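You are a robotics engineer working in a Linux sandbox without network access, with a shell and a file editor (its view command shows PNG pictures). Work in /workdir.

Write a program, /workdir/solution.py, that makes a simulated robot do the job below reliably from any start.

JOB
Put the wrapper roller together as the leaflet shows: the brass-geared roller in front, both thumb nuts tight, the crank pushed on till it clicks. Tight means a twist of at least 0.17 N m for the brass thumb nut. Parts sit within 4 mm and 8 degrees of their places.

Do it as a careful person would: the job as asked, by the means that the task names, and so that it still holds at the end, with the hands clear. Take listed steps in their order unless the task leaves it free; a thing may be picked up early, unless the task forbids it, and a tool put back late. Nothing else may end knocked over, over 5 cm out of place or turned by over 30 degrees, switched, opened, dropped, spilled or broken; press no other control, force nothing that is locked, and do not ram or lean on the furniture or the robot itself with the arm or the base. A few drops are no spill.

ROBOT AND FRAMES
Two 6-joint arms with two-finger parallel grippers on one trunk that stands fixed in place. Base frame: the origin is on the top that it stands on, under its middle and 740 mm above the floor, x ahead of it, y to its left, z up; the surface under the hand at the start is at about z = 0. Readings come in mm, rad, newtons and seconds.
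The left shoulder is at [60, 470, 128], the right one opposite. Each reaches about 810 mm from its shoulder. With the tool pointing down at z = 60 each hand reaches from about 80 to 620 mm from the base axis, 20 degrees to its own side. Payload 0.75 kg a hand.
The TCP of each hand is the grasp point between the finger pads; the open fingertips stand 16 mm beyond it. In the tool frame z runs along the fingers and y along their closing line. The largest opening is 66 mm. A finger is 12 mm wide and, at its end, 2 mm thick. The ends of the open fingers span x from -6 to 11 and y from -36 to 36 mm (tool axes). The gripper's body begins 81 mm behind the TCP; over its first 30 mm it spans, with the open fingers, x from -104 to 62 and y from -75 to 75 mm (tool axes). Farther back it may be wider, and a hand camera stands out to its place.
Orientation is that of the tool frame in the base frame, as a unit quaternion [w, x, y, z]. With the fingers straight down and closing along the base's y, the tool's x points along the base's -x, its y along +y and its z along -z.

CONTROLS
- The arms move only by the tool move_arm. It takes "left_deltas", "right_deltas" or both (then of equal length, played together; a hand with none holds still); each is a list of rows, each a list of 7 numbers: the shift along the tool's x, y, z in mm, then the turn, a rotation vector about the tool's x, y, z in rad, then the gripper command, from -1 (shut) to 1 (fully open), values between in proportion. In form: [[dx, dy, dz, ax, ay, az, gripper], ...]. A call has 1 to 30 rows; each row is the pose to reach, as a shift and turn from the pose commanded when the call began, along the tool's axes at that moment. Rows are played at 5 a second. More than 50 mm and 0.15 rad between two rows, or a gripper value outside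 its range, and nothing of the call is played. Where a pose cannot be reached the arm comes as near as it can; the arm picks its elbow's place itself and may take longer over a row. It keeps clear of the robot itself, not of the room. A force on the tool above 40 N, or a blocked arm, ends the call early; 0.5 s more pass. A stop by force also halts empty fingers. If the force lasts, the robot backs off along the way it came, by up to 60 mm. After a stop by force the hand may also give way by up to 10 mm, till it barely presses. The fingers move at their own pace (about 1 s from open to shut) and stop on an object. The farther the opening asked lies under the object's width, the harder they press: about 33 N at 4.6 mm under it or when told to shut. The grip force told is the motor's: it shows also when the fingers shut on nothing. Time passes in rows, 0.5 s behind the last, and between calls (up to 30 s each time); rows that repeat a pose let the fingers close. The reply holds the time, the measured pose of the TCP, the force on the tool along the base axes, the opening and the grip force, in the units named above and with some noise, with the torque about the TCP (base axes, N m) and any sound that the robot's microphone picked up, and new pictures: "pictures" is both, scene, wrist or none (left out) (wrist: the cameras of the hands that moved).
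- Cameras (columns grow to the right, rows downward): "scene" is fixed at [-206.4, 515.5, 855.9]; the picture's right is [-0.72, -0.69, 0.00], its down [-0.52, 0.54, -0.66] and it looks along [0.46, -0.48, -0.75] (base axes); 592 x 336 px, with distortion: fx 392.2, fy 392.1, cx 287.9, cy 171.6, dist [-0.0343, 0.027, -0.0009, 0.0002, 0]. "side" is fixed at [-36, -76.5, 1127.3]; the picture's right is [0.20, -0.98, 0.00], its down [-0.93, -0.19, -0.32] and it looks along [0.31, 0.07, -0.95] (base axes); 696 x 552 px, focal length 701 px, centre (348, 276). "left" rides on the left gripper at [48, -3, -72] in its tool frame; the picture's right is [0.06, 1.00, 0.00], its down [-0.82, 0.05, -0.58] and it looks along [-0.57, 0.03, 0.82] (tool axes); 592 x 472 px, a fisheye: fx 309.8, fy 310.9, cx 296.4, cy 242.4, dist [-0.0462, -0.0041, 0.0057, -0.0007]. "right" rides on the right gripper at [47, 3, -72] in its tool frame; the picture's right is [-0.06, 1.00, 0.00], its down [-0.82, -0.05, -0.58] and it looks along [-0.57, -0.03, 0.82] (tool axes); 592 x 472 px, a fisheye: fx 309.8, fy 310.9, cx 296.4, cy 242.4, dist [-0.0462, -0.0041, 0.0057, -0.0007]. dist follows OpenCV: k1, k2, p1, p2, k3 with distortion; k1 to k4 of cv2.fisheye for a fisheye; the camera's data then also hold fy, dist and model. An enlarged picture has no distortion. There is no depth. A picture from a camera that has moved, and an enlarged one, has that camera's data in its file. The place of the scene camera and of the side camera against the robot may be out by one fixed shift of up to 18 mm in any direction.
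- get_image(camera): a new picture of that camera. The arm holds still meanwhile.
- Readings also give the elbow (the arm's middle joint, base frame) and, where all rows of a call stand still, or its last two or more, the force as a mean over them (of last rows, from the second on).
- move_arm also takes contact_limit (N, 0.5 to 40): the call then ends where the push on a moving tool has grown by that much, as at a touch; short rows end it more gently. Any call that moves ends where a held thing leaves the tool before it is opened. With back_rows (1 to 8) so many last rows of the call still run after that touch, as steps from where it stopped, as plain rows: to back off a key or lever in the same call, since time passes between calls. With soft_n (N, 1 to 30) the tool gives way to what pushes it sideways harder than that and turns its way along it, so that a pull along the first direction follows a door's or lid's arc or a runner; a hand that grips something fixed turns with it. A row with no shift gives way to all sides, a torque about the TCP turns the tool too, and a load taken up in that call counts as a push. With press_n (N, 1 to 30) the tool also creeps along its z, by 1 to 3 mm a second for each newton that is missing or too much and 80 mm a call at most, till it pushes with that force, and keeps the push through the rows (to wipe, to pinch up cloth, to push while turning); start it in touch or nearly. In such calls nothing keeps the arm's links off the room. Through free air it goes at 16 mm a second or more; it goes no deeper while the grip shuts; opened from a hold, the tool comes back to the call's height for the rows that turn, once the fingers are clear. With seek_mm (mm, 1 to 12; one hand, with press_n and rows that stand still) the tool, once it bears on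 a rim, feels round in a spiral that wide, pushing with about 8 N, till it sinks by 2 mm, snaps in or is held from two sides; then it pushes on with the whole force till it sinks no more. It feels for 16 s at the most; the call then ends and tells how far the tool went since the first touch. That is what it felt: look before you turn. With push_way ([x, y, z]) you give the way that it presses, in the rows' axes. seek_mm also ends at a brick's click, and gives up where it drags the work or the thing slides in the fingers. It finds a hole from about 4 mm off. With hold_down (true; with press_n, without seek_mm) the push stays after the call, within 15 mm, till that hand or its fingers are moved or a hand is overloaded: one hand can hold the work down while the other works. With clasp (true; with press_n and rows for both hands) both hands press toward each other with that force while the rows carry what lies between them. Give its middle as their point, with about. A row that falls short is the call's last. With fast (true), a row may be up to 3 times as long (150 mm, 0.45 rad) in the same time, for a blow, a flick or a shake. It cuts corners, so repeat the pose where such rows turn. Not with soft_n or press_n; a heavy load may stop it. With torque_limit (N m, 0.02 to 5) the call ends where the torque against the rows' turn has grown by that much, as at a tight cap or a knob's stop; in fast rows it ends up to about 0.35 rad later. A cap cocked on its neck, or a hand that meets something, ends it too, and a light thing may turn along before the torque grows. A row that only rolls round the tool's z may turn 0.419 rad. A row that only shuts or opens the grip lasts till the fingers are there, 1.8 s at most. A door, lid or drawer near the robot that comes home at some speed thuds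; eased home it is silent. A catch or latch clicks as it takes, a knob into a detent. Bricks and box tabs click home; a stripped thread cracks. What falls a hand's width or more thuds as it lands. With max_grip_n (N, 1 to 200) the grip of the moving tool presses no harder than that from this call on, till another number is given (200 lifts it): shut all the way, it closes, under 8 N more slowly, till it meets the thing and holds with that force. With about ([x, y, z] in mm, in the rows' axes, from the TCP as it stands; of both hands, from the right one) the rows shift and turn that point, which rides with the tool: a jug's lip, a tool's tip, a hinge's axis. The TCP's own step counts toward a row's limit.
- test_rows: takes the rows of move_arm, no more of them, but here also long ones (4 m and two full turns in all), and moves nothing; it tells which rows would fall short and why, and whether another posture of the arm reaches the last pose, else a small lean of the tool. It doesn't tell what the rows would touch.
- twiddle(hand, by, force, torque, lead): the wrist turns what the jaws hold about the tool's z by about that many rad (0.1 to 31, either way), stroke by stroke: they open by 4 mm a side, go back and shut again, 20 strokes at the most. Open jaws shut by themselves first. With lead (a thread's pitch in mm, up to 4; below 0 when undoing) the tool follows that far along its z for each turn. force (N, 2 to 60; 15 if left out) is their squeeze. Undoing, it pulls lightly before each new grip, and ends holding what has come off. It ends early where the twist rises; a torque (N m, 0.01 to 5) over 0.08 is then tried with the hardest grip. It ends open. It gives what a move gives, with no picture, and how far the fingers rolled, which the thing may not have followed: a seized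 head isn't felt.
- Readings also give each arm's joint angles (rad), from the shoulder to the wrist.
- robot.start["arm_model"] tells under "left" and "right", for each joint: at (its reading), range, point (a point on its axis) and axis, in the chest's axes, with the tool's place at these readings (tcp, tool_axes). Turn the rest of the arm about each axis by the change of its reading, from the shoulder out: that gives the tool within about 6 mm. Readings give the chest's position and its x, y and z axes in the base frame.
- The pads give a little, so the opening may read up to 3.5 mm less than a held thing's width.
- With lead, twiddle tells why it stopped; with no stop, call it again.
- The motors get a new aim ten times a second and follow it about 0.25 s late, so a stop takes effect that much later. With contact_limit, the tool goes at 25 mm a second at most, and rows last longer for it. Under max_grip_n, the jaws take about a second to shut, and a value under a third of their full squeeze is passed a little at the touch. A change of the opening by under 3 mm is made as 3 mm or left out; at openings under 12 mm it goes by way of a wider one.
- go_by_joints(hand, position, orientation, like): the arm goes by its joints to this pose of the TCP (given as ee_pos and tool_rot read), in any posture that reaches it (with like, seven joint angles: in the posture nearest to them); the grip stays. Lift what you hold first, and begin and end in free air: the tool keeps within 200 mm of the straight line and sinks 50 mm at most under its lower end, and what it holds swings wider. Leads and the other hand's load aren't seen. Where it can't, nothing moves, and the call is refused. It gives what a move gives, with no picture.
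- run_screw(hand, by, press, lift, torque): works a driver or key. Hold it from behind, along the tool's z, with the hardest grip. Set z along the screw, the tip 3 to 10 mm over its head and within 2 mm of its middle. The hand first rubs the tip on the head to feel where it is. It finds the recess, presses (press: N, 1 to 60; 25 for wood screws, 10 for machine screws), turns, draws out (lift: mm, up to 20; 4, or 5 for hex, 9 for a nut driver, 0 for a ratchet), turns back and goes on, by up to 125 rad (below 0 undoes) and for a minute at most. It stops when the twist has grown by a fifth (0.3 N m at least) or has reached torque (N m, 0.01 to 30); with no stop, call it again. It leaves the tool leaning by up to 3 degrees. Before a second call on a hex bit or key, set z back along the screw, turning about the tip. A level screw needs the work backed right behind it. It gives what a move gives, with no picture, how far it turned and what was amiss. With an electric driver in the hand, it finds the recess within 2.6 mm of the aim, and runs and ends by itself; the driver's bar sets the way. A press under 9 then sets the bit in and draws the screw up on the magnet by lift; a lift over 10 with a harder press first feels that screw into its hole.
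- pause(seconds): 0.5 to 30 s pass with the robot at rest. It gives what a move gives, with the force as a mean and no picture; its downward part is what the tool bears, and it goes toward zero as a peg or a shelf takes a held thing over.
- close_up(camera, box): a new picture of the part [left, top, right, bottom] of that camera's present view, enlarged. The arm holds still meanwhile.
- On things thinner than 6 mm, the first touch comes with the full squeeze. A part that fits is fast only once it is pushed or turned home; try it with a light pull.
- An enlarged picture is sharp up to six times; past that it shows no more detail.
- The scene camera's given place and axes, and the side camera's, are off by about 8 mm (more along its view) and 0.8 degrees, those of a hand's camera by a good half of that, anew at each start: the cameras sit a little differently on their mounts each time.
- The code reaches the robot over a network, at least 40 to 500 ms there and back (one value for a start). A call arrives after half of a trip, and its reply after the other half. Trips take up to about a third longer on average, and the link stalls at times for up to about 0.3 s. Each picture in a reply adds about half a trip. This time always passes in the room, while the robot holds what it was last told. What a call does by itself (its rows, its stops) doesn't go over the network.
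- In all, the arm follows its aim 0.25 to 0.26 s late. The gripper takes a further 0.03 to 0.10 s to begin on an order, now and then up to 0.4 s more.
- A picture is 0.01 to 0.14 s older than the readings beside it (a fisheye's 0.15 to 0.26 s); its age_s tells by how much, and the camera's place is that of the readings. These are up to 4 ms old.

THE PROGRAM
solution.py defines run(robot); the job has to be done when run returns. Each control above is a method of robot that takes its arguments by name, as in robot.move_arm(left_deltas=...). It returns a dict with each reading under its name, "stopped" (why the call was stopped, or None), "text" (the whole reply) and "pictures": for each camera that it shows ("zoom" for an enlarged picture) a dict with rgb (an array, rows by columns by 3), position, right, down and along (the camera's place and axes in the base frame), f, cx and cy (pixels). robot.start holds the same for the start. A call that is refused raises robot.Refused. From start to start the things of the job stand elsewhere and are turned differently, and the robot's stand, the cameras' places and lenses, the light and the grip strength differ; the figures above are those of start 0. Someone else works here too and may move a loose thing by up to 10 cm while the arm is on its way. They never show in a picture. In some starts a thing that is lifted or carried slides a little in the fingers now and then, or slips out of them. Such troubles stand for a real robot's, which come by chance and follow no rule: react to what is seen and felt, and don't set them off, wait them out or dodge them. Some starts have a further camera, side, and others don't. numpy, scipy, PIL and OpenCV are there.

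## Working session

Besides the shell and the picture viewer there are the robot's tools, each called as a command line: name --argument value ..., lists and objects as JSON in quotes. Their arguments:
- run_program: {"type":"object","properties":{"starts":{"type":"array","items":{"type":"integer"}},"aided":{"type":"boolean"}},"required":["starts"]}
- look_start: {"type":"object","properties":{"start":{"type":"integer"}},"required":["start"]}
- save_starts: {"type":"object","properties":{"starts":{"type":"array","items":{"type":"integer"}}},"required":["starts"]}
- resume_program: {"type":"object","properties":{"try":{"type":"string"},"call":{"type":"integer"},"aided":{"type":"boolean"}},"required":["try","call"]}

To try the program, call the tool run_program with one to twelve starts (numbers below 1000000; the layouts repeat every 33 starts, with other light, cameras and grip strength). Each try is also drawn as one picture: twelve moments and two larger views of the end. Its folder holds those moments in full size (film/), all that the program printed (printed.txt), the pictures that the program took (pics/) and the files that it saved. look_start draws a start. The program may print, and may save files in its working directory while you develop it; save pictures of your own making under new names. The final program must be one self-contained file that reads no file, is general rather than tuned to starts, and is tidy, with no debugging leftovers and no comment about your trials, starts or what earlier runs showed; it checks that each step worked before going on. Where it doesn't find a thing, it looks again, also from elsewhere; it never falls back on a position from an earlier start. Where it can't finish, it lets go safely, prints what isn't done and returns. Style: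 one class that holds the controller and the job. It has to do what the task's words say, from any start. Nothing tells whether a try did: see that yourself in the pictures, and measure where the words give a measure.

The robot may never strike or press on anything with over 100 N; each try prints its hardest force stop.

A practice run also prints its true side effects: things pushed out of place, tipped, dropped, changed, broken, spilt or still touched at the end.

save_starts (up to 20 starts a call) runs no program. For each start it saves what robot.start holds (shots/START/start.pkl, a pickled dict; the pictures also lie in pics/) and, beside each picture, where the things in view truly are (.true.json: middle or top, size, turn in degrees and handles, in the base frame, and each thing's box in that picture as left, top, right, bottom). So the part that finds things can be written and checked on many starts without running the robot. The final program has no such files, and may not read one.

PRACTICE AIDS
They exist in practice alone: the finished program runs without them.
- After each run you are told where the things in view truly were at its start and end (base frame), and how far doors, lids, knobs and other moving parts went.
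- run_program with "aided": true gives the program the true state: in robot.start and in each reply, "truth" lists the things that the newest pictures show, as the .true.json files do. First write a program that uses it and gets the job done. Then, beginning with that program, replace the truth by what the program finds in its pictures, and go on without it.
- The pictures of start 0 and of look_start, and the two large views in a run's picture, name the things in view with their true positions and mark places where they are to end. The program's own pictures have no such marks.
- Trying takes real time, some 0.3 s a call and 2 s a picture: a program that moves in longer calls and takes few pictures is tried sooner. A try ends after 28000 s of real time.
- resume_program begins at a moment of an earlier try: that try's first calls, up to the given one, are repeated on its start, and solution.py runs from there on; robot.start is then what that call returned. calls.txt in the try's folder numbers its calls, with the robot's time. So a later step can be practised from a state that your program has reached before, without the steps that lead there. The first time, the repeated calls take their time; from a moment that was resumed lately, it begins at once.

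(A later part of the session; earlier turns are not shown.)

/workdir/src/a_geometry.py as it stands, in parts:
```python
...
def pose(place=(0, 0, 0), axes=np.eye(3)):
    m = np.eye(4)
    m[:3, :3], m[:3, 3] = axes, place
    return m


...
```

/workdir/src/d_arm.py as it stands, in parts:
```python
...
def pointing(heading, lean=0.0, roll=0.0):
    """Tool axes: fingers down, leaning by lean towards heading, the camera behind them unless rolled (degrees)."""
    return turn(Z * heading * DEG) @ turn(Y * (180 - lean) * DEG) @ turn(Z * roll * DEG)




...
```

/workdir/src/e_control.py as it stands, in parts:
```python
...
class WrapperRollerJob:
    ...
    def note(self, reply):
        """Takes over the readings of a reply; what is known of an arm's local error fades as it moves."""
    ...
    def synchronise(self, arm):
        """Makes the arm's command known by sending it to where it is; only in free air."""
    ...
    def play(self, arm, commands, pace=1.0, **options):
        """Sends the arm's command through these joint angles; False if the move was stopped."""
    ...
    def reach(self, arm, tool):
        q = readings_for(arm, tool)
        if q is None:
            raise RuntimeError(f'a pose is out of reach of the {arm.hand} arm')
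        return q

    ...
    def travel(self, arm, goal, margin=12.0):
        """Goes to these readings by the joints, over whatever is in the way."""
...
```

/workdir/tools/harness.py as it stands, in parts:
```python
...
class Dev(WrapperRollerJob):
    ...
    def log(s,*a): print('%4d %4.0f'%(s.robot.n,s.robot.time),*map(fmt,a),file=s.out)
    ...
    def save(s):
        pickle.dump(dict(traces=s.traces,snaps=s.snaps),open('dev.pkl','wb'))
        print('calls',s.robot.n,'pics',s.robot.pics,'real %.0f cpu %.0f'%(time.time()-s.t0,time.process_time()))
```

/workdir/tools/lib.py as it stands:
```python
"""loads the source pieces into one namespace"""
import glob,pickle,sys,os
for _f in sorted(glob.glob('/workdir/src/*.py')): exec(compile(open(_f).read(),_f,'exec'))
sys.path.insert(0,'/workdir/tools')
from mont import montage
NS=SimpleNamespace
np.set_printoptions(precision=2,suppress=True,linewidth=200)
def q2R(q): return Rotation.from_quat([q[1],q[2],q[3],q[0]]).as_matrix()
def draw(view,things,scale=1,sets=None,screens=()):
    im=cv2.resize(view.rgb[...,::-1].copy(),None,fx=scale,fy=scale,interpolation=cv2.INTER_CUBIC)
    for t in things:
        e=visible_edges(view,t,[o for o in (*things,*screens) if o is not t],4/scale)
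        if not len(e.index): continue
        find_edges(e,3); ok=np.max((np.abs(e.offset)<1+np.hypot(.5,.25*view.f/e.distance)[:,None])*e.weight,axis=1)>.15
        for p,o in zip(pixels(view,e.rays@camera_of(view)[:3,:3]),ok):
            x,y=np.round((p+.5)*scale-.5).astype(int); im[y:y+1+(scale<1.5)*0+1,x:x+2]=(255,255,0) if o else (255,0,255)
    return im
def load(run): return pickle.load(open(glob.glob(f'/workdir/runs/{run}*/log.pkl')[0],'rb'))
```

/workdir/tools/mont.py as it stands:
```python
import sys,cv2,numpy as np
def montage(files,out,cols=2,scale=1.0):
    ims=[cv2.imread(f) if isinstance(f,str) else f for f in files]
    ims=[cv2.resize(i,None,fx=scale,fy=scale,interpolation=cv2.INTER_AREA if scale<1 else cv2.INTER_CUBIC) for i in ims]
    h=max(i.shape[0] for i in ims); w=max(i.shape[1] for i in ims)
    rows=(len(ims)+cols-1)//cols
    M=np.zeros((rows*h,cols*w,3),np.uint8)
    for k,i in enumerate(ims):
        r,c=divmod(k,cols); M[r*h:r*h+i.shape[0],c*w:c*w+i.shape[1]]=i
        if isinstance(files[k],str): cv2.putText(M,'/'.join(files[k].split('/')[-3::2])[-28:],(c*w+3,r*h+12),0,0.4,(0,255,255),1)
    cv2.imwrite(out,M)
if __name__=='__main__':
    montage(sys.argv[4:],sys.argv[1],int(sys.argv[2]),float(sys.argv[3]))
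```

run_program --starts '[0,9,5,25]' --aided true

```text
start 0: the program ran to its end; ended at 175 s after 153 calls; force stops 0; side effects: none; picture: runs/012_start0/film.png
truly, at the start (base frame, mm): steel flour pan middle [225.0, 285.0, 18.0], turned -153.0 degrees; white wiper bar middle [515.0, -290.0, 23.0], turned -90.0 degrees; drive roller middle [490.0, 281.0, 25.0], turned 0.0 degrees; blue bearing block middle [294.0, 120.0, 23.0], turned -177.0 degrees; white wiper bar middle [558.0, -355.0, 4.0], turned 87.0 degrees; idler roller middle [420.0, 292.0, 25.0], turned 0.0 degrees; blue bearing block middle [225.0, 32.0, 19.0], turned 83.0 degrees; yellow hopper middle [179.0, -300.0, 26.0], turned -51.0 degrees; grey gear guard middle [375.0, -195.0, 58.0], turned -90.0 degrees; brass thumb nut middle [275.0, -85.0, 17.0], turned -90.0 degrees; brass thumb nut middle [269.0, -139.0, 17.0], turned -77.0 degrees; crank middle [400.0, -317.0, 19.0], turned 0.0 degrees; red roller frame middle [415.0, 14.0, 77.0], turned -90.0 degrees; green drying board middle [385.0, 0.0, 11.0], turned -90.0 degrees; wrapper roller leaflet middle [640.0, 68.0, 133.0], turned -90.0 degrees
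truly, at the end (base frame, mm): steel flour pan middle [225.0, 285.0, 18.0], turned -153.0 degrees; white wiper bar middle [515.0, -290.0, 23.0], turned -90.0 degrees; drive roller middle [490.0, 281.0, 25.0], turned 0.0 degrees; blue bearing block middle [294.0, 120.0, 23.0], turned -177.0 degrees; white wiper bar middle [558.0, -355.0, 4.0], turned 87.0 degrees; idler roller middle [420.0, 292.0, 25.0], turned 0.0 degrees; blue bearing block middle [225.0, 32.0, 19.0], turned 83.0 degrees; yellow hopper middle [179.0, -300.0, 26.0], turned -51.0 degrees; grey gear guard middle [375.0, -195.0, 58.0], turned -90.0 degrees; brass thumb nut middle [275.0, -85.0, 17.0], turned -90.0 degrees; brass thumb nut middle [269.0, -139.0, 17.0], turned -77.0 degrees; crank middle [400.0, -317.0, 19.0], turned 0.0 degrees; green drying board middle [385.0, 0.0, 11.0], turned -90.0 degrees; red roller frame middle [415.0, 14.0, 77.0], turned -90.0 degrees; delivery label middle [295.0, -650.0, 75.0], turned -90.0 degrees; label feeder middle [321.0, -650.0, 38.0], turned -90.0 degrees
calls 153 pics 10 real 117 cpu 2

start 9: the program ran to its end; ended at 225 s after 173 calls; force stops 0; side effects: none; picture: runs/012_start9/film.png
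truly, at the start (base frame, mm): steel flour pan middle [273.0, 328.0, 18.0], turned 35.0 degrees; white wiper bar middle [554.0, -328.0, 15.0], turned 89.0 degrees; drive roller middle [490.0, 281.0, 25.0], turned 0.0 degrees; blue bearing block middle [207.0, -65.0, 10.0], turned -5.0 degrees; white wiper bar middle [470.0, -290.0, 23.0], turned -90.0 degrees; idler roller middle [420.0, 292.0, 25.0], turned 0.0 degrees; blue bearing block middle [210.0, 156.0, 10.0], turned 160.0 degrees; yellow hopper middle [258.0, -353.0, 30.0], turned 167.0 degrees; grey gear guard middle [375.0, -195.0, 58.0], turned -90.0 degrees; brass thumb nut middle [275.0, -85.0, 17.0], turned -90.0 degrees; brass thumb nut middle [275.0, -155.0, 17.0], turned -90.0 degrees; crank middle [400.0, -317.0, 19.0], turned 0.0 degrees; red roller frame middle [415.0, 14.0, 77.0], turned -90.0 degrees; green drying board middle [385.0, 0.0, 11.0], turned -90.0 degrees; wrapper roller leaflet middle [644.0, 2.0, 133.0], turned -90.0 degrees
truly, at the end (base frame, mm): steel flour pan middle [273.0, 328.0, 18.0], turned 35.0 degrees; white wiper bar middle [554.0, -328.0, 15.0], turned 89.0 degrees; drive roller middle [490.0, 281.0, 25.0], turned 0.0 degrees; blue bearing block middle [207.0, -65.0, 10.0], turned -5.0 degrees; white wiper bar middle [470.0, -290.0, 23.0], turned -90.0 degrees; idler roller middle [420.0, 292.0, 25.0], turned 0.0 degrees; blue bearing block middle [210.0, 156.0, 10.0], turned 160.0 degrees; yellow hopper middle [258.0, -353.0, 30.0], turned 167.0 degrees; grey gear guard middle [375.0, -195.0, 58.0], turned -90.0 degrees; brass thumb nut middle [275.0, -85.0, 17.0], turned -90.0 degrees; brass thumb nut middle [275.0, -155.0, 17.0], turned -90.0 degrees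; crank middle [400.0, -317.0, 19.0], turned 0.0 degrees; green drying board middle [385.0, 0.0, 11.0], turned -90.0 degrees; red roller frame middle [415.0, 14.0, 77.0], turned -90.0 degrees; delivery label middle [295.0, -650.0, 75.0], turned -90.0 degrees; label feeder middle [321.0, -650.0, 38.0], turned -90.0 degrees
calls 173 pics 10 real 143 cpu 2

start 5: the program ran to its end; ended at 165 s after 157 calls; force stops 0; side effects: none; picture: runs/012_start5/film.png
truly, at the start (base frame, mm): steel flour pan middle [274.0, 270.0, 18.0], turned -166.0 degrees; white wiper bar middle [515.0, -290.0, 23.0], turned -90.0 degrees; drive roller middle [490.0, 281.0, 25.0], turned 0.0 degrees; blue bearing block middle [280.0, 145.0, 23.0], turned 0.0 degrees; white wiper bar middle [470.0, -290.0, 23.0], turned -90.0 degrees; idler roller middle [420.0, 292.0, 25.0], turned 0.0 degrees; blue bearing block middle [225.0, 52.0, 19.0], turned 55.0 degrees; yellow hopper middle [204.0, -325.0, 26.0], turned -55.0 degrees; grey gear guard middle [375.0, -195.0, 58.0], turned -90.0 degrees; brass thumb nut middle [294.0, -44.0, 17.0], turned 3.0 degrees; brass thumb nut middle [275.0, -155.0, 17.0], turned -90.0 degrees; crank middle [400.0, -317.0, 19.0], turned 0.0 degrees; red roller frame middle [415.0, 14.0, 77.0], turned -90.0 degrees; green drying board middle [385.0, 0.0, 11.0], turned -90.0 degrees; wrapper roller leaflet middle [637.0, 0.0, 133.0], turned -90.0 degrees
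truly, at the end (base frame, mm): steel flour pan middle [274.0, 270.0, 18.0], turned -166.0 degrees; white wiper bar middle [515.0, -290.0, 23.0], turned -90.0 degrees; drive roller middle [490.0, 281.0, 25.0], turned 0.0 degrees; blue bearing block middle [280.0, 145.0, 23.0], turned 0.0 degrees; white wiper bar middle [470.0, -290.0, 23.0], turned -90.0 degrees; idler roller middle [420.0, 292.0, 25.0], turned 0.0 degrees; blue bearing block middle [225.0, 52.0, 19.0], turned 55.0 degrees; yellow hopper middle [204.0, -325.0, 26.0], turned -55.0 degrees; grey gear guard middle [375.0, -195.0, 58.0], turned -90.0 degrees; brass thumb nut middle [294.0, -44.0, 17.0], turned 3.0 degrees; brass thumb nut middle [275.0, -155.0, 17.0], turned -90.0 degrees; crank middle [400.0, -317.0, 19.0], turned 0.0 degrees; green drying board middle [385.0, 0.0, 11.0], turned -90.0 degrees; red roller frame middle [415.0, 14.0, 77.0], turned -90.0 degrees; delivery label middle [295.0, -650.0, 75.0], turned -90.0 degrees; wrapper roller leaflet middle [637.0, 0.0, 133.0], turned -90.0 degrees
calls 157 pics 10 real 110 cpu 2

start 25: the program ran to its end; ended at 222 s after 164 calls; force stops 0; side effects: none; picture: runs/012_start25/film.png
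truly, at the start (base frame, mm): steel flour pan middle [248.0, 283.0, 18.0], turned 94.0 degrees; white wiper bar middle [561.0, -466.0, 4.0], turned -124.0 degrees; drive roller middle [490.0, 231.0, 25.0], turned 0.0 degrees; blue bearing block middle [298.0, -82.0, 23.0], turned 174.0 degrees; white wiper bar middle [334.0, -438.0, 23.0], turned 87.0 degrees; idler roller middle [420.0, 242.0, 25.0], turned 0.0 degrees; blue bearing block middle [158.0, 92.0, 15.0], turned -24.0 degrees; yellow hopper middle [206.0, -334.0, 28.0], turned 149.0 degrees; grey gear guard middle [375.0, -245.0, 58.0], turned -90.0 degrees; brass thumb nut middle [270.0, -162.0, 17.0], turned -24.0 degrees; brass thumb nut middle [275.0, -205.0, 17.0], turned -90.0 degrees; crank middle [400.0, -367.0, 19.0], turned 0.0 degrees; red roller frame middle [415.0, -36.0, 77.0], turned -90.0 degrees; green drying board middle [385.0, -50.0, 11.0], turned -90.0 degrees; wrapper roller leaflet middle [641.0, -34.0, 133.0], turned -90.0 degrees
truly, at the end (base frame, mm): steel flour pan middle [248.0, 283.0, 18.0], turned 94.0 degrees; white wiper bar middle [561.0, -466.0, 4.0], turned -124.0 degrees; drive roller middle [490.0, 231.0, 25.0], turned 0.0 degrees; blue bearing block middle [298.0, -82.0, 23.0], turned 174.0 degrees; white wiper bar middle [334.0, -438.0, 23.0], turned 87.0 degrees; idler roller middle [420.0, 242.0, 25.0], turned 0.0 degrees; blue bearing block middle [158.0, 92.0, 15.0], turned -24.0 degrees; yellow hopper middle [206.0, -334.0, 28.0], turned 149.0 degrees; grey gear guard middle [375.0, -245.0, 58.0], turned -90.0 degrees; brass thumb nut middle [270.0, -162.0, 17.0], turned -24.0 degrees; brass thumb nut middle [275.0, -205.0, 17.0], turned -90.0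 degrees; crank middle [400.0, -367.0, 19.0], turned 0.0 degrees; red roller frame middle [415.0, -36.0, 77.0], turned -90.0 degrees; green drying board middle [385.0, -50.0, 11.0], turned -90.0 degrees; wrapper roller leaflet middle [641.0, -34.0, 133.0], turned -90.0 degrees
calls 164 pics 10 real 140 cpu 2
```

```bash
cd /workdir; cat runs/012_start0/log.txt | cut -c1-110; grep mount runs/012_start{9,5,25}/log.txt; python3 - <<'E'
import sys; sys.path.insert(0,'tools')
from lib import *
np.set_printoptions(precision=1,suppress=True,linewidth=200,formatter={'float':lambda x:'%5.1f'%x})
T=pickle.load(open('runs/012_start0/dev.pkl','rb'))['traces']
for t in T[5:40]:
    print(t['n'],'need',np.clip((t['goal']-t['start'])*1e3,-99,99),'left',(t['goal']-t['q'])*1e3,'e',(t['cmd']-t['q'])*1e3)
E
```

```text
  14   20 mount left [3.7 -1.2 -0.2 -0.0 0.2 0.0] [0.92 0.95 0.93 0.95 0.35 0.35]
  22   30 settle 1.61 7
  29   38 settle [3 0 0] 2.76 7
  36   45 settle [0 -2 0] 1.46 7
  38   47 settle [0 0 -8] 0.48 2
  42   52 settle [0 0 -8] 0.43 4
  49   58 settle [1 1 -8] 1.40 7
  51   60 settle [0 0 10] 0.29 2
  54   64 settle 0.43 2
  61   72 settle [3 0 0] 1.10 7
  65   76 settle [0 -2 0] 0.66 4
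  67   78 settle [0 0 -8] 0.65 2
  68   79 settle [0 0 -8] 0.46 1
  70   81 settle [1 1 -8] 0.66 2
  75   86 settle [0 0 10] 0.66 5
  87  103 mount right [1.1 1.5 5.7 -0.3 0.1 0.7] [0.95 0.96 0.91 0.95 0.32 0.43]
  95  113 settle 3.57 7
 102  120 settle [3 0 0] 1.15 7
 109  127 settle [0 -2 0] 4.35 7
 112  131 settle [0 0 -8] 0.60 3
 119  138 settle [0 0 -8] 3.33 7
 126  145 settle [1 1 -8] 1.98 7
 133  152 settle [0 0 10] 1.36 7
 138  159 settle 0.68 4
 143  164 settle [3 0 0] 0.65 5
 144  165 settle [0 -2 0] 0.63 1
 148  169 settle [0 0 -8] 0.66 4
 149  170 settle [0 0 -8] 0.50 1
 150  172 settle [1 1 -8] 0.27 1
 153  175 settle [0 0 10] 0.58 3
runs/012_start9/log.txt:  14   23 mount left [-4.2 0.8 8.8 -0.5 -0.8 0.1] [0.93 0.92 0.96 0.92 0.49 0.41]
runs/012_start9/log.txt: 106  141 mount right [-0.7 1.2 2.4 -0.2 0.0 -0.0] [0.97 0.95 0.97 0.92 0.39 0.36]
runs/012_start5/log.txt:  14   18 mount left [-1.8 -4.8 -3.1 0.1 -0.9 -0.3] [0.96 0.92 0.96 0.92 0.29 0.77]
runs/012_start5/log.txt:  90   98 mount right [1.3 0.7 9.5 -0.0 0.2 0.1] [0.94 0.96 0.94 0.94 0.35 0.40]
runs/012_start25/log.txt:  14   23 mount left [-1.5 2.8 -4.8 -0.4 0.1 -0.1] [0.79 0.89 0.86 0.91 0.44 0.41]
runs/012_start25/log.txt:  98  137 mount right [0.6 -2.9 1.3 -0.0 0.7 -0.1] [0.94 0.96 0.93 0.93 0.42 0.35]
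15 need [ 99.0  99.0 -99.0  28.5 -99.0  99.0] left [  1.8 -10.2 -11.7  -5.2   4.1   4.1] e [  6.8 -10.2 -17.7  -0.2  -2.9  10.1]
16 need [  1.8 -10.2 -11.7  -5.2   4.1   4.1] left [  1.4 -12.2  -6.7  -2.4  -2.9   0.1] e [  6.4 -38.2 -12.7  -6.4  -0.9   6.1]
17 need [  1.4 -12.2  -6.7  -2.4  -2.9   0.1] left [ -0.9  -2.2   2.6   6.5  -1.6  -1.9] e [  5.3 -38.6  -9.1   0.5  -8.6   4.1]
18 need [ -0.9  -2.2   2.6   6.5  -1.6  -1.9] left [ -1.3   4.6  -9.6  -0.3   5.3  -1.9] e [  4.0 -33.7  -1.6   4.7  -3.1  -5.9]
19 need [ -1.3   4.6  -9.6  -0.3   5.3  -1.9] left [ -0.3  -7.8  -9.0  -4.3   0.9   0.1] e [ -5.3  -7.8 -18.5   0.4   0.4  -5.6]
20 need [ -0.3  -7.8  -9.0  -4.3   0.9   0.1] left [  1.9  -1.1   0.5  -4.2  -4.4   4.1] e [ -3.4 -35.5 -16.6  -4.7  -4.1  -1.5]
21 need [  1.9  -1.1   0.5  -4.2  -4.4   4.1] left [  0.4   3.7   1.7   1.0  -0.4   2.1] e [  5.9 -31.6 -14.9  -3.1  -4.3   8.1]
22 need [  0.4   3.7   1.7   1.0  -0.4   2.1] left [  0.1   1.8  -8.2  -2.1   7.4   2.1] e [  6.0  -4.8  -8.4   2.6   3.2   9.9]
23 need [ -4.9   9.3 -19.9  -0.3  11.6  -3.2] left [  1.1  -5.5   0.9  -2.7   4.7   3.8] e [ -4.2 -10.6 -15.9  -0.1   1.3  -1.8]
24 need [  1.1  -5.5   0.9  -2.7   4.7   3.8] left [ -0.1  -6.6   8.3   1.2  -9.4   1.8] e [  5.8 -38.8  -7.6  -2.0  -8.8  11.4]
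25 need [ -0.1  -6.6   8.3   1.2  -9.4   1.8] left [ -1.3  -0.6   9.5   1.5  -4.5  -3.2] e [  4.4 -38.3   2.4   4.4  -8.7   7.9]
26 need [ -1.3  -0.6   9.5   1.5  -4.5  -3.2] left [ -1.1   6.4  -7.6  -0.4   8.4  -8.2] e [ -5.5 -31.9  -6.6   3.8   0.3 -10.6]
27 need [ -1.1   6.4  -7.6  -0.4   8.4  -8.2] left [  0.7   5.0  -6.2  -2.8   8.5   1.8] e [ -4.6  -4.7 -22.2   0.9   1.1  -7.5]
28 need [  0.7   5.0  -6.2  -2.8   8.5   1.8] left [  1.3  -6.3   6.3  -2.6  -0.4   1.8] e [ -3.3 -11.8 -14.9  -4.8  -0.6  10.2]
29 need [  1.3  -6.3   6.3  -2.6  -0.4   1.8] left [ -0.1   1.3   6.3   2.2  -4.7  -3.2] e [  5.7 -36.9   0.8  -2.2  -5.2   6.7]
30 need [  2.7   7.4  -3.1   1.2  -1.3  -0.3] left [ -2.5   8.2  -6.3   0.5   6.0  -5.3] e [  3.3  -2.7 -22.1   4.4   5.0   1.4]
31 need [ -2.5   8.2  -6.3   0.5   6.0  -5.3] left [  0.9  -4.7   3.8  -3.7  -2.4   6.7] e [ -3.8  -8.6 -17.4   0.7  -2.9  -1.1]
32 need [  0.9  -4.7   3.8  -3.7  -2.4   6.7] left [  0.6   1.6  -0.8   0.2  -5.8   4.7] e [ -3.3 -35.5  -1.0  -2.3  -1.7  11.9]
33 need [  0.6   1.6  -0.8   0.2  -5.8   4.7] left [  1.2  -1.7  -7.1   5.4   0.7  -9.3] e [ -2.1  -9.6  -8.1   3.1  -0.1   1.9]
34 need [  1.2  -1.7  -7.1   5.4   0.7  -9.3] left [  0.7   1.5  -1.1  -3.7  -2.0  -2.3] e [  4.4 -34.3 -19.1   0.6  -2.2  -4.4]
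35 need [  0.7   1.5  -1.1  -3.7  -2.0  -2.3] left [ -2.8   1.0   2.0   3.4  -2.5  -0.3] e [  1.5  -8.4 -16.9   1.1  -2.7  -4.4]
36 need [ -2.8   1.0   2.0   3.4  -2.5  -0.3] left [ -2.6  -2.2   0.3   3.5  -2.2  -0.3] e [ -6.6 -10.7  -0.6   4.6  -4.6  -4.7]
37 need [ -2.6  -2.1  26.9   3.5 -28.9  -0.3] left [  2.4   0.3  -0.5  -4.9  -4.1   4.7] e [ -3.7 -34.2  -1.1  -0.8  -8.4   0.1]
38 need [  2.4   0.3  -0.5  -4.9  -4.1   4.7] left [  0.2   0.5  -0.7   0.0  -1.4   2.7] e [  4.4 -33.7  -1.8   0.6  -9.2   6.0]
39 need [  0.2   1.3  24.7   0.0 -27.6   2.8] left [ -1.1   0.7  -6.9   1.3   7.1   1.8] e [  3.3  -9.6  -7.9   1.9  -1.8   7.4]
40 need [ -1.1   0.7  -6.9   1.3   7.1   1.8] left [ -0.7  -1.4   1.9  -1.6  -0.4  -0.2] e [ -4.8 -11.0 -15.3  -1.6  -2.9   6.9]
41 need [ -0.7  -1.4   1.9  -1.6  -0.4  -0.2] left [ -0.2   1.6   0.0   1.6   1.7  -2.2] e [ -5.0 -32.6  -6.9   2.2  -1.2   4.7]
42 need [ -0.2   1.6   0.0   1.6   1.7  -2.2] left [ -0.8   1.0  -2.1   0.4   3.8  -2.2] e [ -5.8  -8.7  -9.0  -1.0   1.0  -6.5]
43 need [ -3.8   2.1  22.8   1.5 -22.3  -5.4] left [ -0.0   1.2  -0.7   1.4   3.7  -1.4] e [ -4.7  -7.6  -7.5   0.4   0.8  -7.7]
44 need [ -0.0   1.2  -0.7   1.4   3.7  -1.4] left [  0.4  -1.7  -4.2  -2.4  -3.0   8.6] e [ -4.3  -9.5 -11.7  -2.2  -2.6   1.1]
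45 need [  0.4  -1.7  -4.2  -2.4  -3.0   8.6] left [  0.7  -2.2   7.3  -3.7  -8.1  -0.4] e [ -3.6 -35.0  -8.3  -1.7  -7.9   6.5]
46 need [  0.7  -2.2   7.3  -3.7  -8.1  -0.4] left [  0.9  -0.7   3.8  -0.6   5.7  -1.4] e [ -2.7 -35.4  -3.6  -1.7  -1.0   5.0]
47 need [  0.9  -0.7   3.8  -0.6   5.7  -1.4] left [  0.4   2.2  -1.2   1.2   5.8  -1.4] e [  4.8 -33.3  -5.3  -0.5   3.6  -1.6]
48 need [  0.4   2.2  -1.2   1.2   5.8  -1.4] left [  1.3  -2.0  -2.9  -0.5  -8.4  -0.4] e [  6.1 -11.3 -12.2  -2.4  -5.6  -1.8]
49 need [  1.3  -2.0  -2.9  -0.5  -8.4  -0.4] left [  0.4   2.5  -0.2   1.6   0.5  -1.4] e [  5.1 -32.8 -12.1  -0.8  -1.4  -3.3]
```

```bash
cd /workdir && cat > /tmp/r1.py <<'E'
import sys; sys.path.insert(0,'/workdir/tools')
from lib import *
for s in (0,9,5,25):
  T=pickle.load(open(f'/workdir/runs/012_start{s}/dev.pkl','rb'))['traces']
  for h in HANDS:
    R=[]
    for a,t in zip(T,T[1:]):
        if t['hand']==h and t['learn'] and t['q'][2]<1.4: R.append(((t['q']-t['start'])*1e3,(t['cmd']-t['q'])*1e3,(t['cmd']-a['cmd'])*1e3,(a['cmd']-a['q'])*1e3))
    mv,e,dc,e0=map(np.array,zip(*R)); out=f'{s} {h[0]} n={len(R)} bend {T[20]["q"][2]:.2f}'
    for j in (1,2,4,3):
        k=np.abs(mv[:,j])>2.5
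        if k.sum()<10: continue
        oth=[i for i in ((1,2,4) if j!=3 else (0,3,5)) if i!=j]
        A=np.c_[np.ones(k.sum()),np.sign(mv[k,j]),e[k][:,oth]]; c=np.linalg.lstsq(A,e[k,j],rcond=None)[0]; r0=np.std(e[k,j]-A[:,:2]@np.linalg.lstsq(A[:,:2],e[k,j],rcond=None)[0])
        B=np.c_[A[:,:2],dc[k][:,[j]+oth]]; c2=np.linalg.lstsq(B,e[k,j],rcond=None)[0]
        out+=f'\n    J{j+1} sd0 {r0:.1f} | e {c} sd {np.std(e[k,j]-A@c):.1f} | dc {c2} sd {np.std(e[k,j]-B@c2):.1f}'
    if s in (0,25): print(out)
E
python3 /tmp/r1.py
```

```text
0 l n=36 bend 1.18
    J2 sd0 2.0 | e [-22.04  11.89  -0.07   0.39] sd 1.4 | dc [-22.28  11.46   0.04  -0.     0.08] sd 1.8
    J3 sd0 4.6 | e [-15.51   4.72  -0.17  -0.61] sd 3.0 | dc [-10.79   1.99   0.24  -0.09   0.08] sd 3.0
    J5 sd0 3.6 | e [-2.28 -0.97  0.11 -0.23] sd 2.6 | dc [-2.36 -0.42  0.06  0.08 -0.01] sd 3.0
    J4 sd0 2.4 | e [ 0.37  0.2   0.01 -0.2 ] sd 2.2 | dc [-0.09 -2.17  0.61 -0.17  0.01] sd 1.4
0 r n=45 bend 1.18
    J2 sd0 2.2 | e [-19.65  12.14  -0.09   0.25] sd 1.6 | dc [-19.62  10.83   0.1   -0.03  -0.07] sd 1.6
    J3 sd0 6.3 | e [-15.76   6.34  -0.1   -0.81] sd 4.9 | dc [-11.76   3.08   0.23  -0.08   0.01] sd 4.9
    J5 sd0 4.0 | e [-4.49 -0.46  0.06 -0.21] sd 3.5 | dc [-2.4  -0.47  0.19  0.1   0.03] sd 3.4
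    J4 sd0 1.8 | e [ 0.24 -0.13 -0.2  -0.02] sd 1.6 | dc [ 0.06 -1.15  0.36  0.09 -0.13] sd 1.4
25 l n=39 bend 1.20
    J2 sd0 5.3 | e [-23.65   9.99  -0.17   0.39] sd 4.8 | dc [-22.64   7.92   0.25   0.1    0.23] sd 3.9
    J3 sd0 5.0 | e [-11.39   7.18   0.06  -0.99] sd 2.8 | dc [-8.99  5.62  0.09 -0.01 -0.14] sd 4.3
    J5 sd0 4.0 | e [-6.24 -2.69  0.09 -0.46] sd 2.6 | dc [-4.65 -0.53  0.33  0.01  0.08] sd 3.3
    J4 sd0 2.0 | e [-0.29  0.58 -0.05 -0.17] sd 1.8 | dc [-0.46 -0.16  0.23 -0.06 -0.09] sd 1.5
25 r n=32 bend 1.20
    J2 sd0 2.2 | e [-19.13  12.26   0.02   0.5 ] sd 1.5 | dc [-20.72  11.58   0.06   0.02  -0.03] sd 2.0
    J3 sd0 2.7 | e [-12.     5.77  -0.01  -0.61] sd 1.6 | dc [-10.63   5.21   0.04  -0.04  -0.07] sd 2.4
    J5 sd0 3.9 | e [-4.26 -0.78  0.09 -0.39] sd 3.0 | dc [-1.15 -1.35  0.32  0.09  0.05] sd 2.9
    J4 sd0 2.1 | e [-0.91 -0.14 -0.01 -0.06] sd 2.1 | dc [-0.2  -2.36  0.51 -0.01  0.05] sd 1.3
```

```bash
cd /workdir && cat > solution.py <<'E'
import sys; sys.path.insert(0,'/workdir/tools')
from harness import *
def run(robot):
    j=Dev(robot); arm=j.arms[1]
    f=lambda a:' '.join('%5.1f'%x for x in a*1e3)
    try:
        j.synchronise(arm)
        G=pose((400,-60,200),pointing(50,20)); q0=j.reach(arm,G); j.travel(arm,q0)
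        def go(d,n=1,tag=''):
            j.play(arm,[q0+np.array(d)/1e3]*n); j.log(tag,str(d).ljust(22),n,f(arm.q-q0))
        def wait(): j.note(j.robot.pause(seconds=1)); j.log('pause'.ljust(25),f(arm.q-q0))
        go([0,-20,-10,0,0,0]); wait(); go([0,-20,-10,0,0,0],5); wait()
        for n in (1,4):
            for k in (2,4,6,8,10,12,0,12,0,12,0): go([0,-20,-10,0,k,0],n)
        for k in (2,4,6,8,10,12,0,12,0): go([0,-20,-10,k,0,0],1)
        for k in (-8,-32,-8,-32,-8,-32): go([0,k,-10,0,0,0],1)
        wait()
        for k in (-8,-32,-8,-32): go([0,k,-10,0,0,0],4)
    finally: j.save()
E
```

```text
(no output)
```

run_program --starts '[0]' --aided true

```text
start 0: the program crashed; ended at 3 s after 2 calls; force stops 1, the hardest at 40 N; side effects: none; picture: runs/013_start0/film.png
truly, at the start (base frame, mm): steel flour pan middle [225.0, 285.0, 18.0], turned -153.0 degrees; white wiper bar middle [515.0, -290.0, 23.0], turned -90.0 degrees; drive roller middle [490.0, 281.0, 25.0], turned 0.0 degrees; blue bearing block middle [294.0, 120.0, 23.0], turned -177.0 degrees; white wiper bar middle [558.0, -355.0, 4.0], turned 87.0 degrees; idler roller middle [420.0, 292.0, 25.0], turned 0.0 degrees; blue bearing block middle [225.0, 32.0, 19.0], turned 83.0 degrees; yellow hopper middle [179.0, -300.0, 26.0], turned -51.0 degrees; grey gear guard middle [375.0, -195.0, 58.0], turned -90.0 degrees; brass thumb nut middle [275.0, -85.0, 17.0], turned -90.0 degrees; brass thumb nut middle [269.0, -139.0, 17.0], turned -77.0 degrees; crank middle [400.0, -317.0, 19.0], turned 0.0 degrees; red roller frame middle [415.0, 14.0, 77.0], turned -90.0 degrees; green drying board middle [385.0, 0.0, 11.0], turned -90.0 degrees; wrapper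 roller leaflet middle [640.0, 68.0, 133.0], turned -90.0 degrees
truly, at the end (base frame, mm): steel flour pan middle [225.0, 285.0, 18.0], turned -153.0 degrees; white wiper bar middle [515.0, -290.0, 23.0], turned -90.0 degrees; drive roller middle [490.0, 281.0, 25.0], turned 0.0 degrees; blue bearing block middle [294.0, 120.0, 23.0], turned -177.0 degrees; white wiper bar middle [558.0, -355.0, 4.0], turned 87.0 degrees; idler roller middle [420.0, 292.0, 25.0], turned 0.0 degrees; blue bearing block middle [225.0, 32.0, 19.0], turned 83.0 degrees; yellow hopper middle [179.0, -300.0, 26.0], turned -51.0 degrees; grey gear guard middle [375.0, -195.0, 58.0], turned -90.0 degrees; brass thumb nut middle [275.0, -85.0, 17.0], turned -90.0 degrees; brass thumb nut middle [269.0, -139.0, 17.0], turned -77.0 degrees; crank middle [400.0, -317.0, 19.0], turned 0.0 degrees; red roller frame middle [415.0, 14.0, 77.0], turned -90.0 degrees; green drying board middle [385.0, 0.0, 11.0], turned -90.0 degrees; wrapper roller leaflet middle [640.0, 68.0, 133.0], turned -90.0 degrees
calls 2 pics 0 real 2 cpu 1
Traceback (most recent call last):
  File "solution.py", line 8, in run
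    G=pose((400,-60,200),pointing(50,20)); q0=j.reach(arm,G); j.travel(arm,q0)
                                                              ~~~~~~~~^^^^^^^^
  File "/workdir/src/e_control.py", line 195, in travel
    self.follow(arm, best_path, 0.7 if arm.held else 1.0)
    ~~~~~~~~~~~^^^^^^^^^^^^^^^^^^^^^^^^^^^^^^^^^^^^^^^^^^
  File "/workdir/src/e_control.py", line 111, in follow
    raise RuntimeError(f'the {arm.hand} arm was stopped: {self.reply["stopped"]}')
RuntimeError: the right arm was stopped: stopped in row 5 (right hand): the force on the tool passed its limit at 40 N (the readings are from after the stop); the commanded pose is now the measured one
```

```bash
cd /workdir && cut -c11- runs/013_start0/log.txt | sed 's/  */ /g; s/, /,/g'
```

```text
stopped right stopped in row 5 (right hand): the force on the tool passed its limit at 40 N (the readings are from after the stop); the commanded pose is now the measured one
```

```bash
cd /workdir && sed -i 's/j.synchronise(arm)$/j.synchronise(arm); j.park(arm)/' solution.py && cat runs/013_start0/calls.txt | cut -c1-300
```

```text
1 0.9 s go_by_joints
2 2.6 s move_arm
```

run_program --starts '[0]' --aided true

```text
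start 0: the program ran to its end; ended at 62 s after 49 calls; force stops 0; side effects: none; picture: runs/014_start0/film.png
truly, at the start (base frame, mm): steel flour pan middle [225.0, 285.0, 18.0], turned -153.0 degrees; white wiper bar middle [515.0, -290.0, 23.0], turned -90.0 degrees; drive roller middle [490.0, 281.0, 25.0], turned 0.0 degrees; blue bearing block middle [294.0, 120.0, 23.0], turned -177.0 degrees; white wiper bar middle [558.0, -355.0, 4.0], turned 87.0 degrees; idler roller middle [420.0, 292.0, 25.0], turned 0.0 degrees; blue bearing block middle [225.0, 32.0, 19.0], turned 83.0 degrees; yellow hopper middle [179.0, -300.0, 26.0], turned -51.0 degrees; grey gear guard middle [375.0, -195.0, 58.0], turned -90.0 degrees; brass thumb nut middle [275.0, -85.0, 17.0], turned -90.0 degrees; brass thumb nut middle [269.0, -139.0, 17.0], turned -77.0 degrees; crank middle [400.0, -317.0, 19.0], turned 0.0 degrees; red roller frame middle [415.0, 14.0, 77.0], turned -90.0 degrees; green drying board middle [385.0, 0.0, 11.0], turned -90.0 degrees; wrapper roller leaflet middle [640.0, 68.0, 133.0], turned -90.0 degrees
truly, at the end (base frame, mm): steel flour pan middle [225.0, 285.0, 18.0], turned -153.0 degrees; white wiper bar middle [515.0, -290.0, 23.0], turned -90.0 degrees; drive roller middle [490.0, 281.0, 25.0], turned 0.0 degrees; blue bearing block middle [294.0, 120.0, 23.0], turned -177.0 degrees; white wiper bar middle [558.0, -355.0, 4.0], turned 87.0 degrees; idler roller middle [420.0, 292.0, 25.0], turned 0.0 degrees; blue bearing block middle [225.0, 32.0, 19.0], turned 83.0 degrees; yellow hopper middle [179.0, -300.0, 26.0], turned -51.0 degrees; grey gear guard middle [375.0, -195.0, 58.0], turned -90.0 degrees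; brass thumb nut middle [275.0, -85.0, 17.0], turned -90.0 degrees; brass thumb nut middle [269.0, -139.0, 17.0], turned -77.0 degrees; crank middle [400.0, -317.0, 19.0], turned 0.0 degrees; red roller frame middle [415.0, 14.0, 77.0], turned -90.0 degrees; green drying board middle [385.0, 0.0, 11.0], turned -90.0 degrees; wrapper roller leaflet middle [640.0, 68.0, 133.0], turned -90.0 degrees
calls 49 pics 0 real 36 cpu 1
```

```bash
cd /workdir && cut -c11- runs/014_start0/log.txt | sed 's/  */ /g; s/, /,/g'
```

```text
 [0,-20,-10,0,0,0] 1 5.9 8.2 4.9 -0.5 2.7 1.9
pause 5.4 8.0 3.8 -0.7 3.5 1.9
 [0,-20,-10,0,0,0] 5 5.2 7.5 3.3 -0.8 3.3 1.9
pause 5.3 7.0 2.1 -0.7 3.4 1.9
 [0,-20,-10,0,2,0] 1 5.2 6.3 2.4 -0.7 3.0 1.9
 [0,-20,-10,0,4,0] 1 5.1 6.0 2.4 -0.8 3.1 -0.1
 [0,-20,-10,0,6,0] 1 3.6 6.0 1.9 -0.6 2.8 -0.1
 [0,-20,-10,0,8,0] 1 3.1 6.2 1.3 2.2 9.2 -0.1
 [0,-20,-10,0,10,0] 1 3.0 5.4 1.7 0.2 11.8 -0.1
 [0,-20,-10,0,12,0] 1 2.8 5.2 1.8 -0.2 12.0 -0.1
 [0,-20,-10,0,0,0] 1 2.6 5.3 1.3 2.8 11.5 -0.1
 [0,-20,-10,0,12,0] 1 2.6 4.5 1.8 0.7 15.4 -0.1
 [0,-20,-10,0,0,0] 1 2.9 4.3 1.2 0.9 2.0 -0.1
 [0,-20,-10,0,12,0] 1 2.4 4.0 1.6 0.7 13.4 -0.1
 [0,-20,-10,0,0,0] 1 2.4 4.5 -0.1 2.7 13.5 -0.1
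 [0,-20,-10,0,2,0] 4 1.8 4.7 -0.5 0.5 11.1 -0.1
 [0,-20,-10,0,4,0] 4 1.6 3.9 -0.1 -0.6 6.8 -0.1
 [0,-20,-10,0,6,0] 4 1.4 3.3 2.0 -0.7 2.7 -0.1
 [0,-20,-10,0,8,0] 4 1.5 2.7 3.1 -0.7 2.0 -0.1
 [0,-20,-10,0,10,0] 4 1.4 2.6 3.2 -0.7 2.1 -0.1
 [0,-20,-10,0,12,0] 4 1.6 2.1 3.2 -2.6 12.4 -0.1
 [0,-20,-10,0,0,0] 4 1.4 2.3 1.3 -0.7 6.6 -0.1
 [0,-20,-10,0,12,0] 4 1.3 1.9 1.2 -2.7 16.7 -0.1
 [0,-20,-10,0,0,0] 4 1.4 1.7 1.6 -0.7 -2.0 -2.1
 [0,-20,-10,0,12,0] 4 1.5 1.1 1.2 -2.6 16.1 -2.1
 [0,-20,-10,0,0,0] 4 1.2 0.7 1.0 0.2 8.1 -2.1
 [0,-20,-10,2,0,0] 1 1.2 1.1 0.0 0.2 8.8 -2.1
 [0,-20,-10,4,0,0] 1 1.1 1.1 -0.2 0.6 8.6 -2.1
 [0,-20,-10,6,0,0] 1 0.9 0.8 -0.3 2.5 8.6 -2.1
 [0,-20,-10,8,0,0] 1 1.0 0.8 -0.5 2.5 8.5 -2.1
 [0,-20,-10,10,0,0] 1 0.9 0.9 -0.9 2.5 8.1 -2.1
 [0,-20,-10,12,0,0] 1 0.9 0.8 -1.2 4.5 7.9 -2.1
 [0,-20,-10,0,0,0] 1 1.2 1.1 -1.8 0.6 7.0 -2.1
 [0,-20,-10,12,0,0] 1 1.4 0.3 -0.3 12.7 -0.2 -0.1
 [0,-20,-10,0,0,0] 1 0.6 0.8 4.2 2.4 -5.7 -2.1
 [0,-8,-10,0,0,0] 1 1.0 0.5 4.4 0.5 -2.5 -2.1
 [0,-32,-10,0,0,0] 1 0.9 0.6 4.9 2.5 -0.1 -2.1
 [0,-8,-10,0,0,0] 1 0.9 0.1 4.7 0.5 -2.1 -2.1
 [0,-32,-10,0,0,0] 1 1.0 0.8 3.4 -2.5 0.3 -2.1
 [0,-8,-10,0,0,0] 1 0.8 -0.3 1.2 -2.5 -0.3 -2.1
 [0,-32,-10,0,0,0] 1 0.9 0.1 1.3 0.5 2.6 -2.1
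pause 0.9 -0.6 0.5 0.5 3.0 -2.1
 [0,-8,-10,0,0,0] 4 1.1 2.4 0.1 -2.5 3.1 -2.1
 [0,-32,-10,0,0,0] 4 0.7 3.1 -2.1 0.4 8.7 -2.1
 [0,-8,-10,0,0,0] 4 0.8 2.8 -2.6 -2.6 8.4 -2.1
 [0,-32,-10,0,0,0] 4 0.6 -1.0 -2.1 -0.6 2.7 -2.1
```

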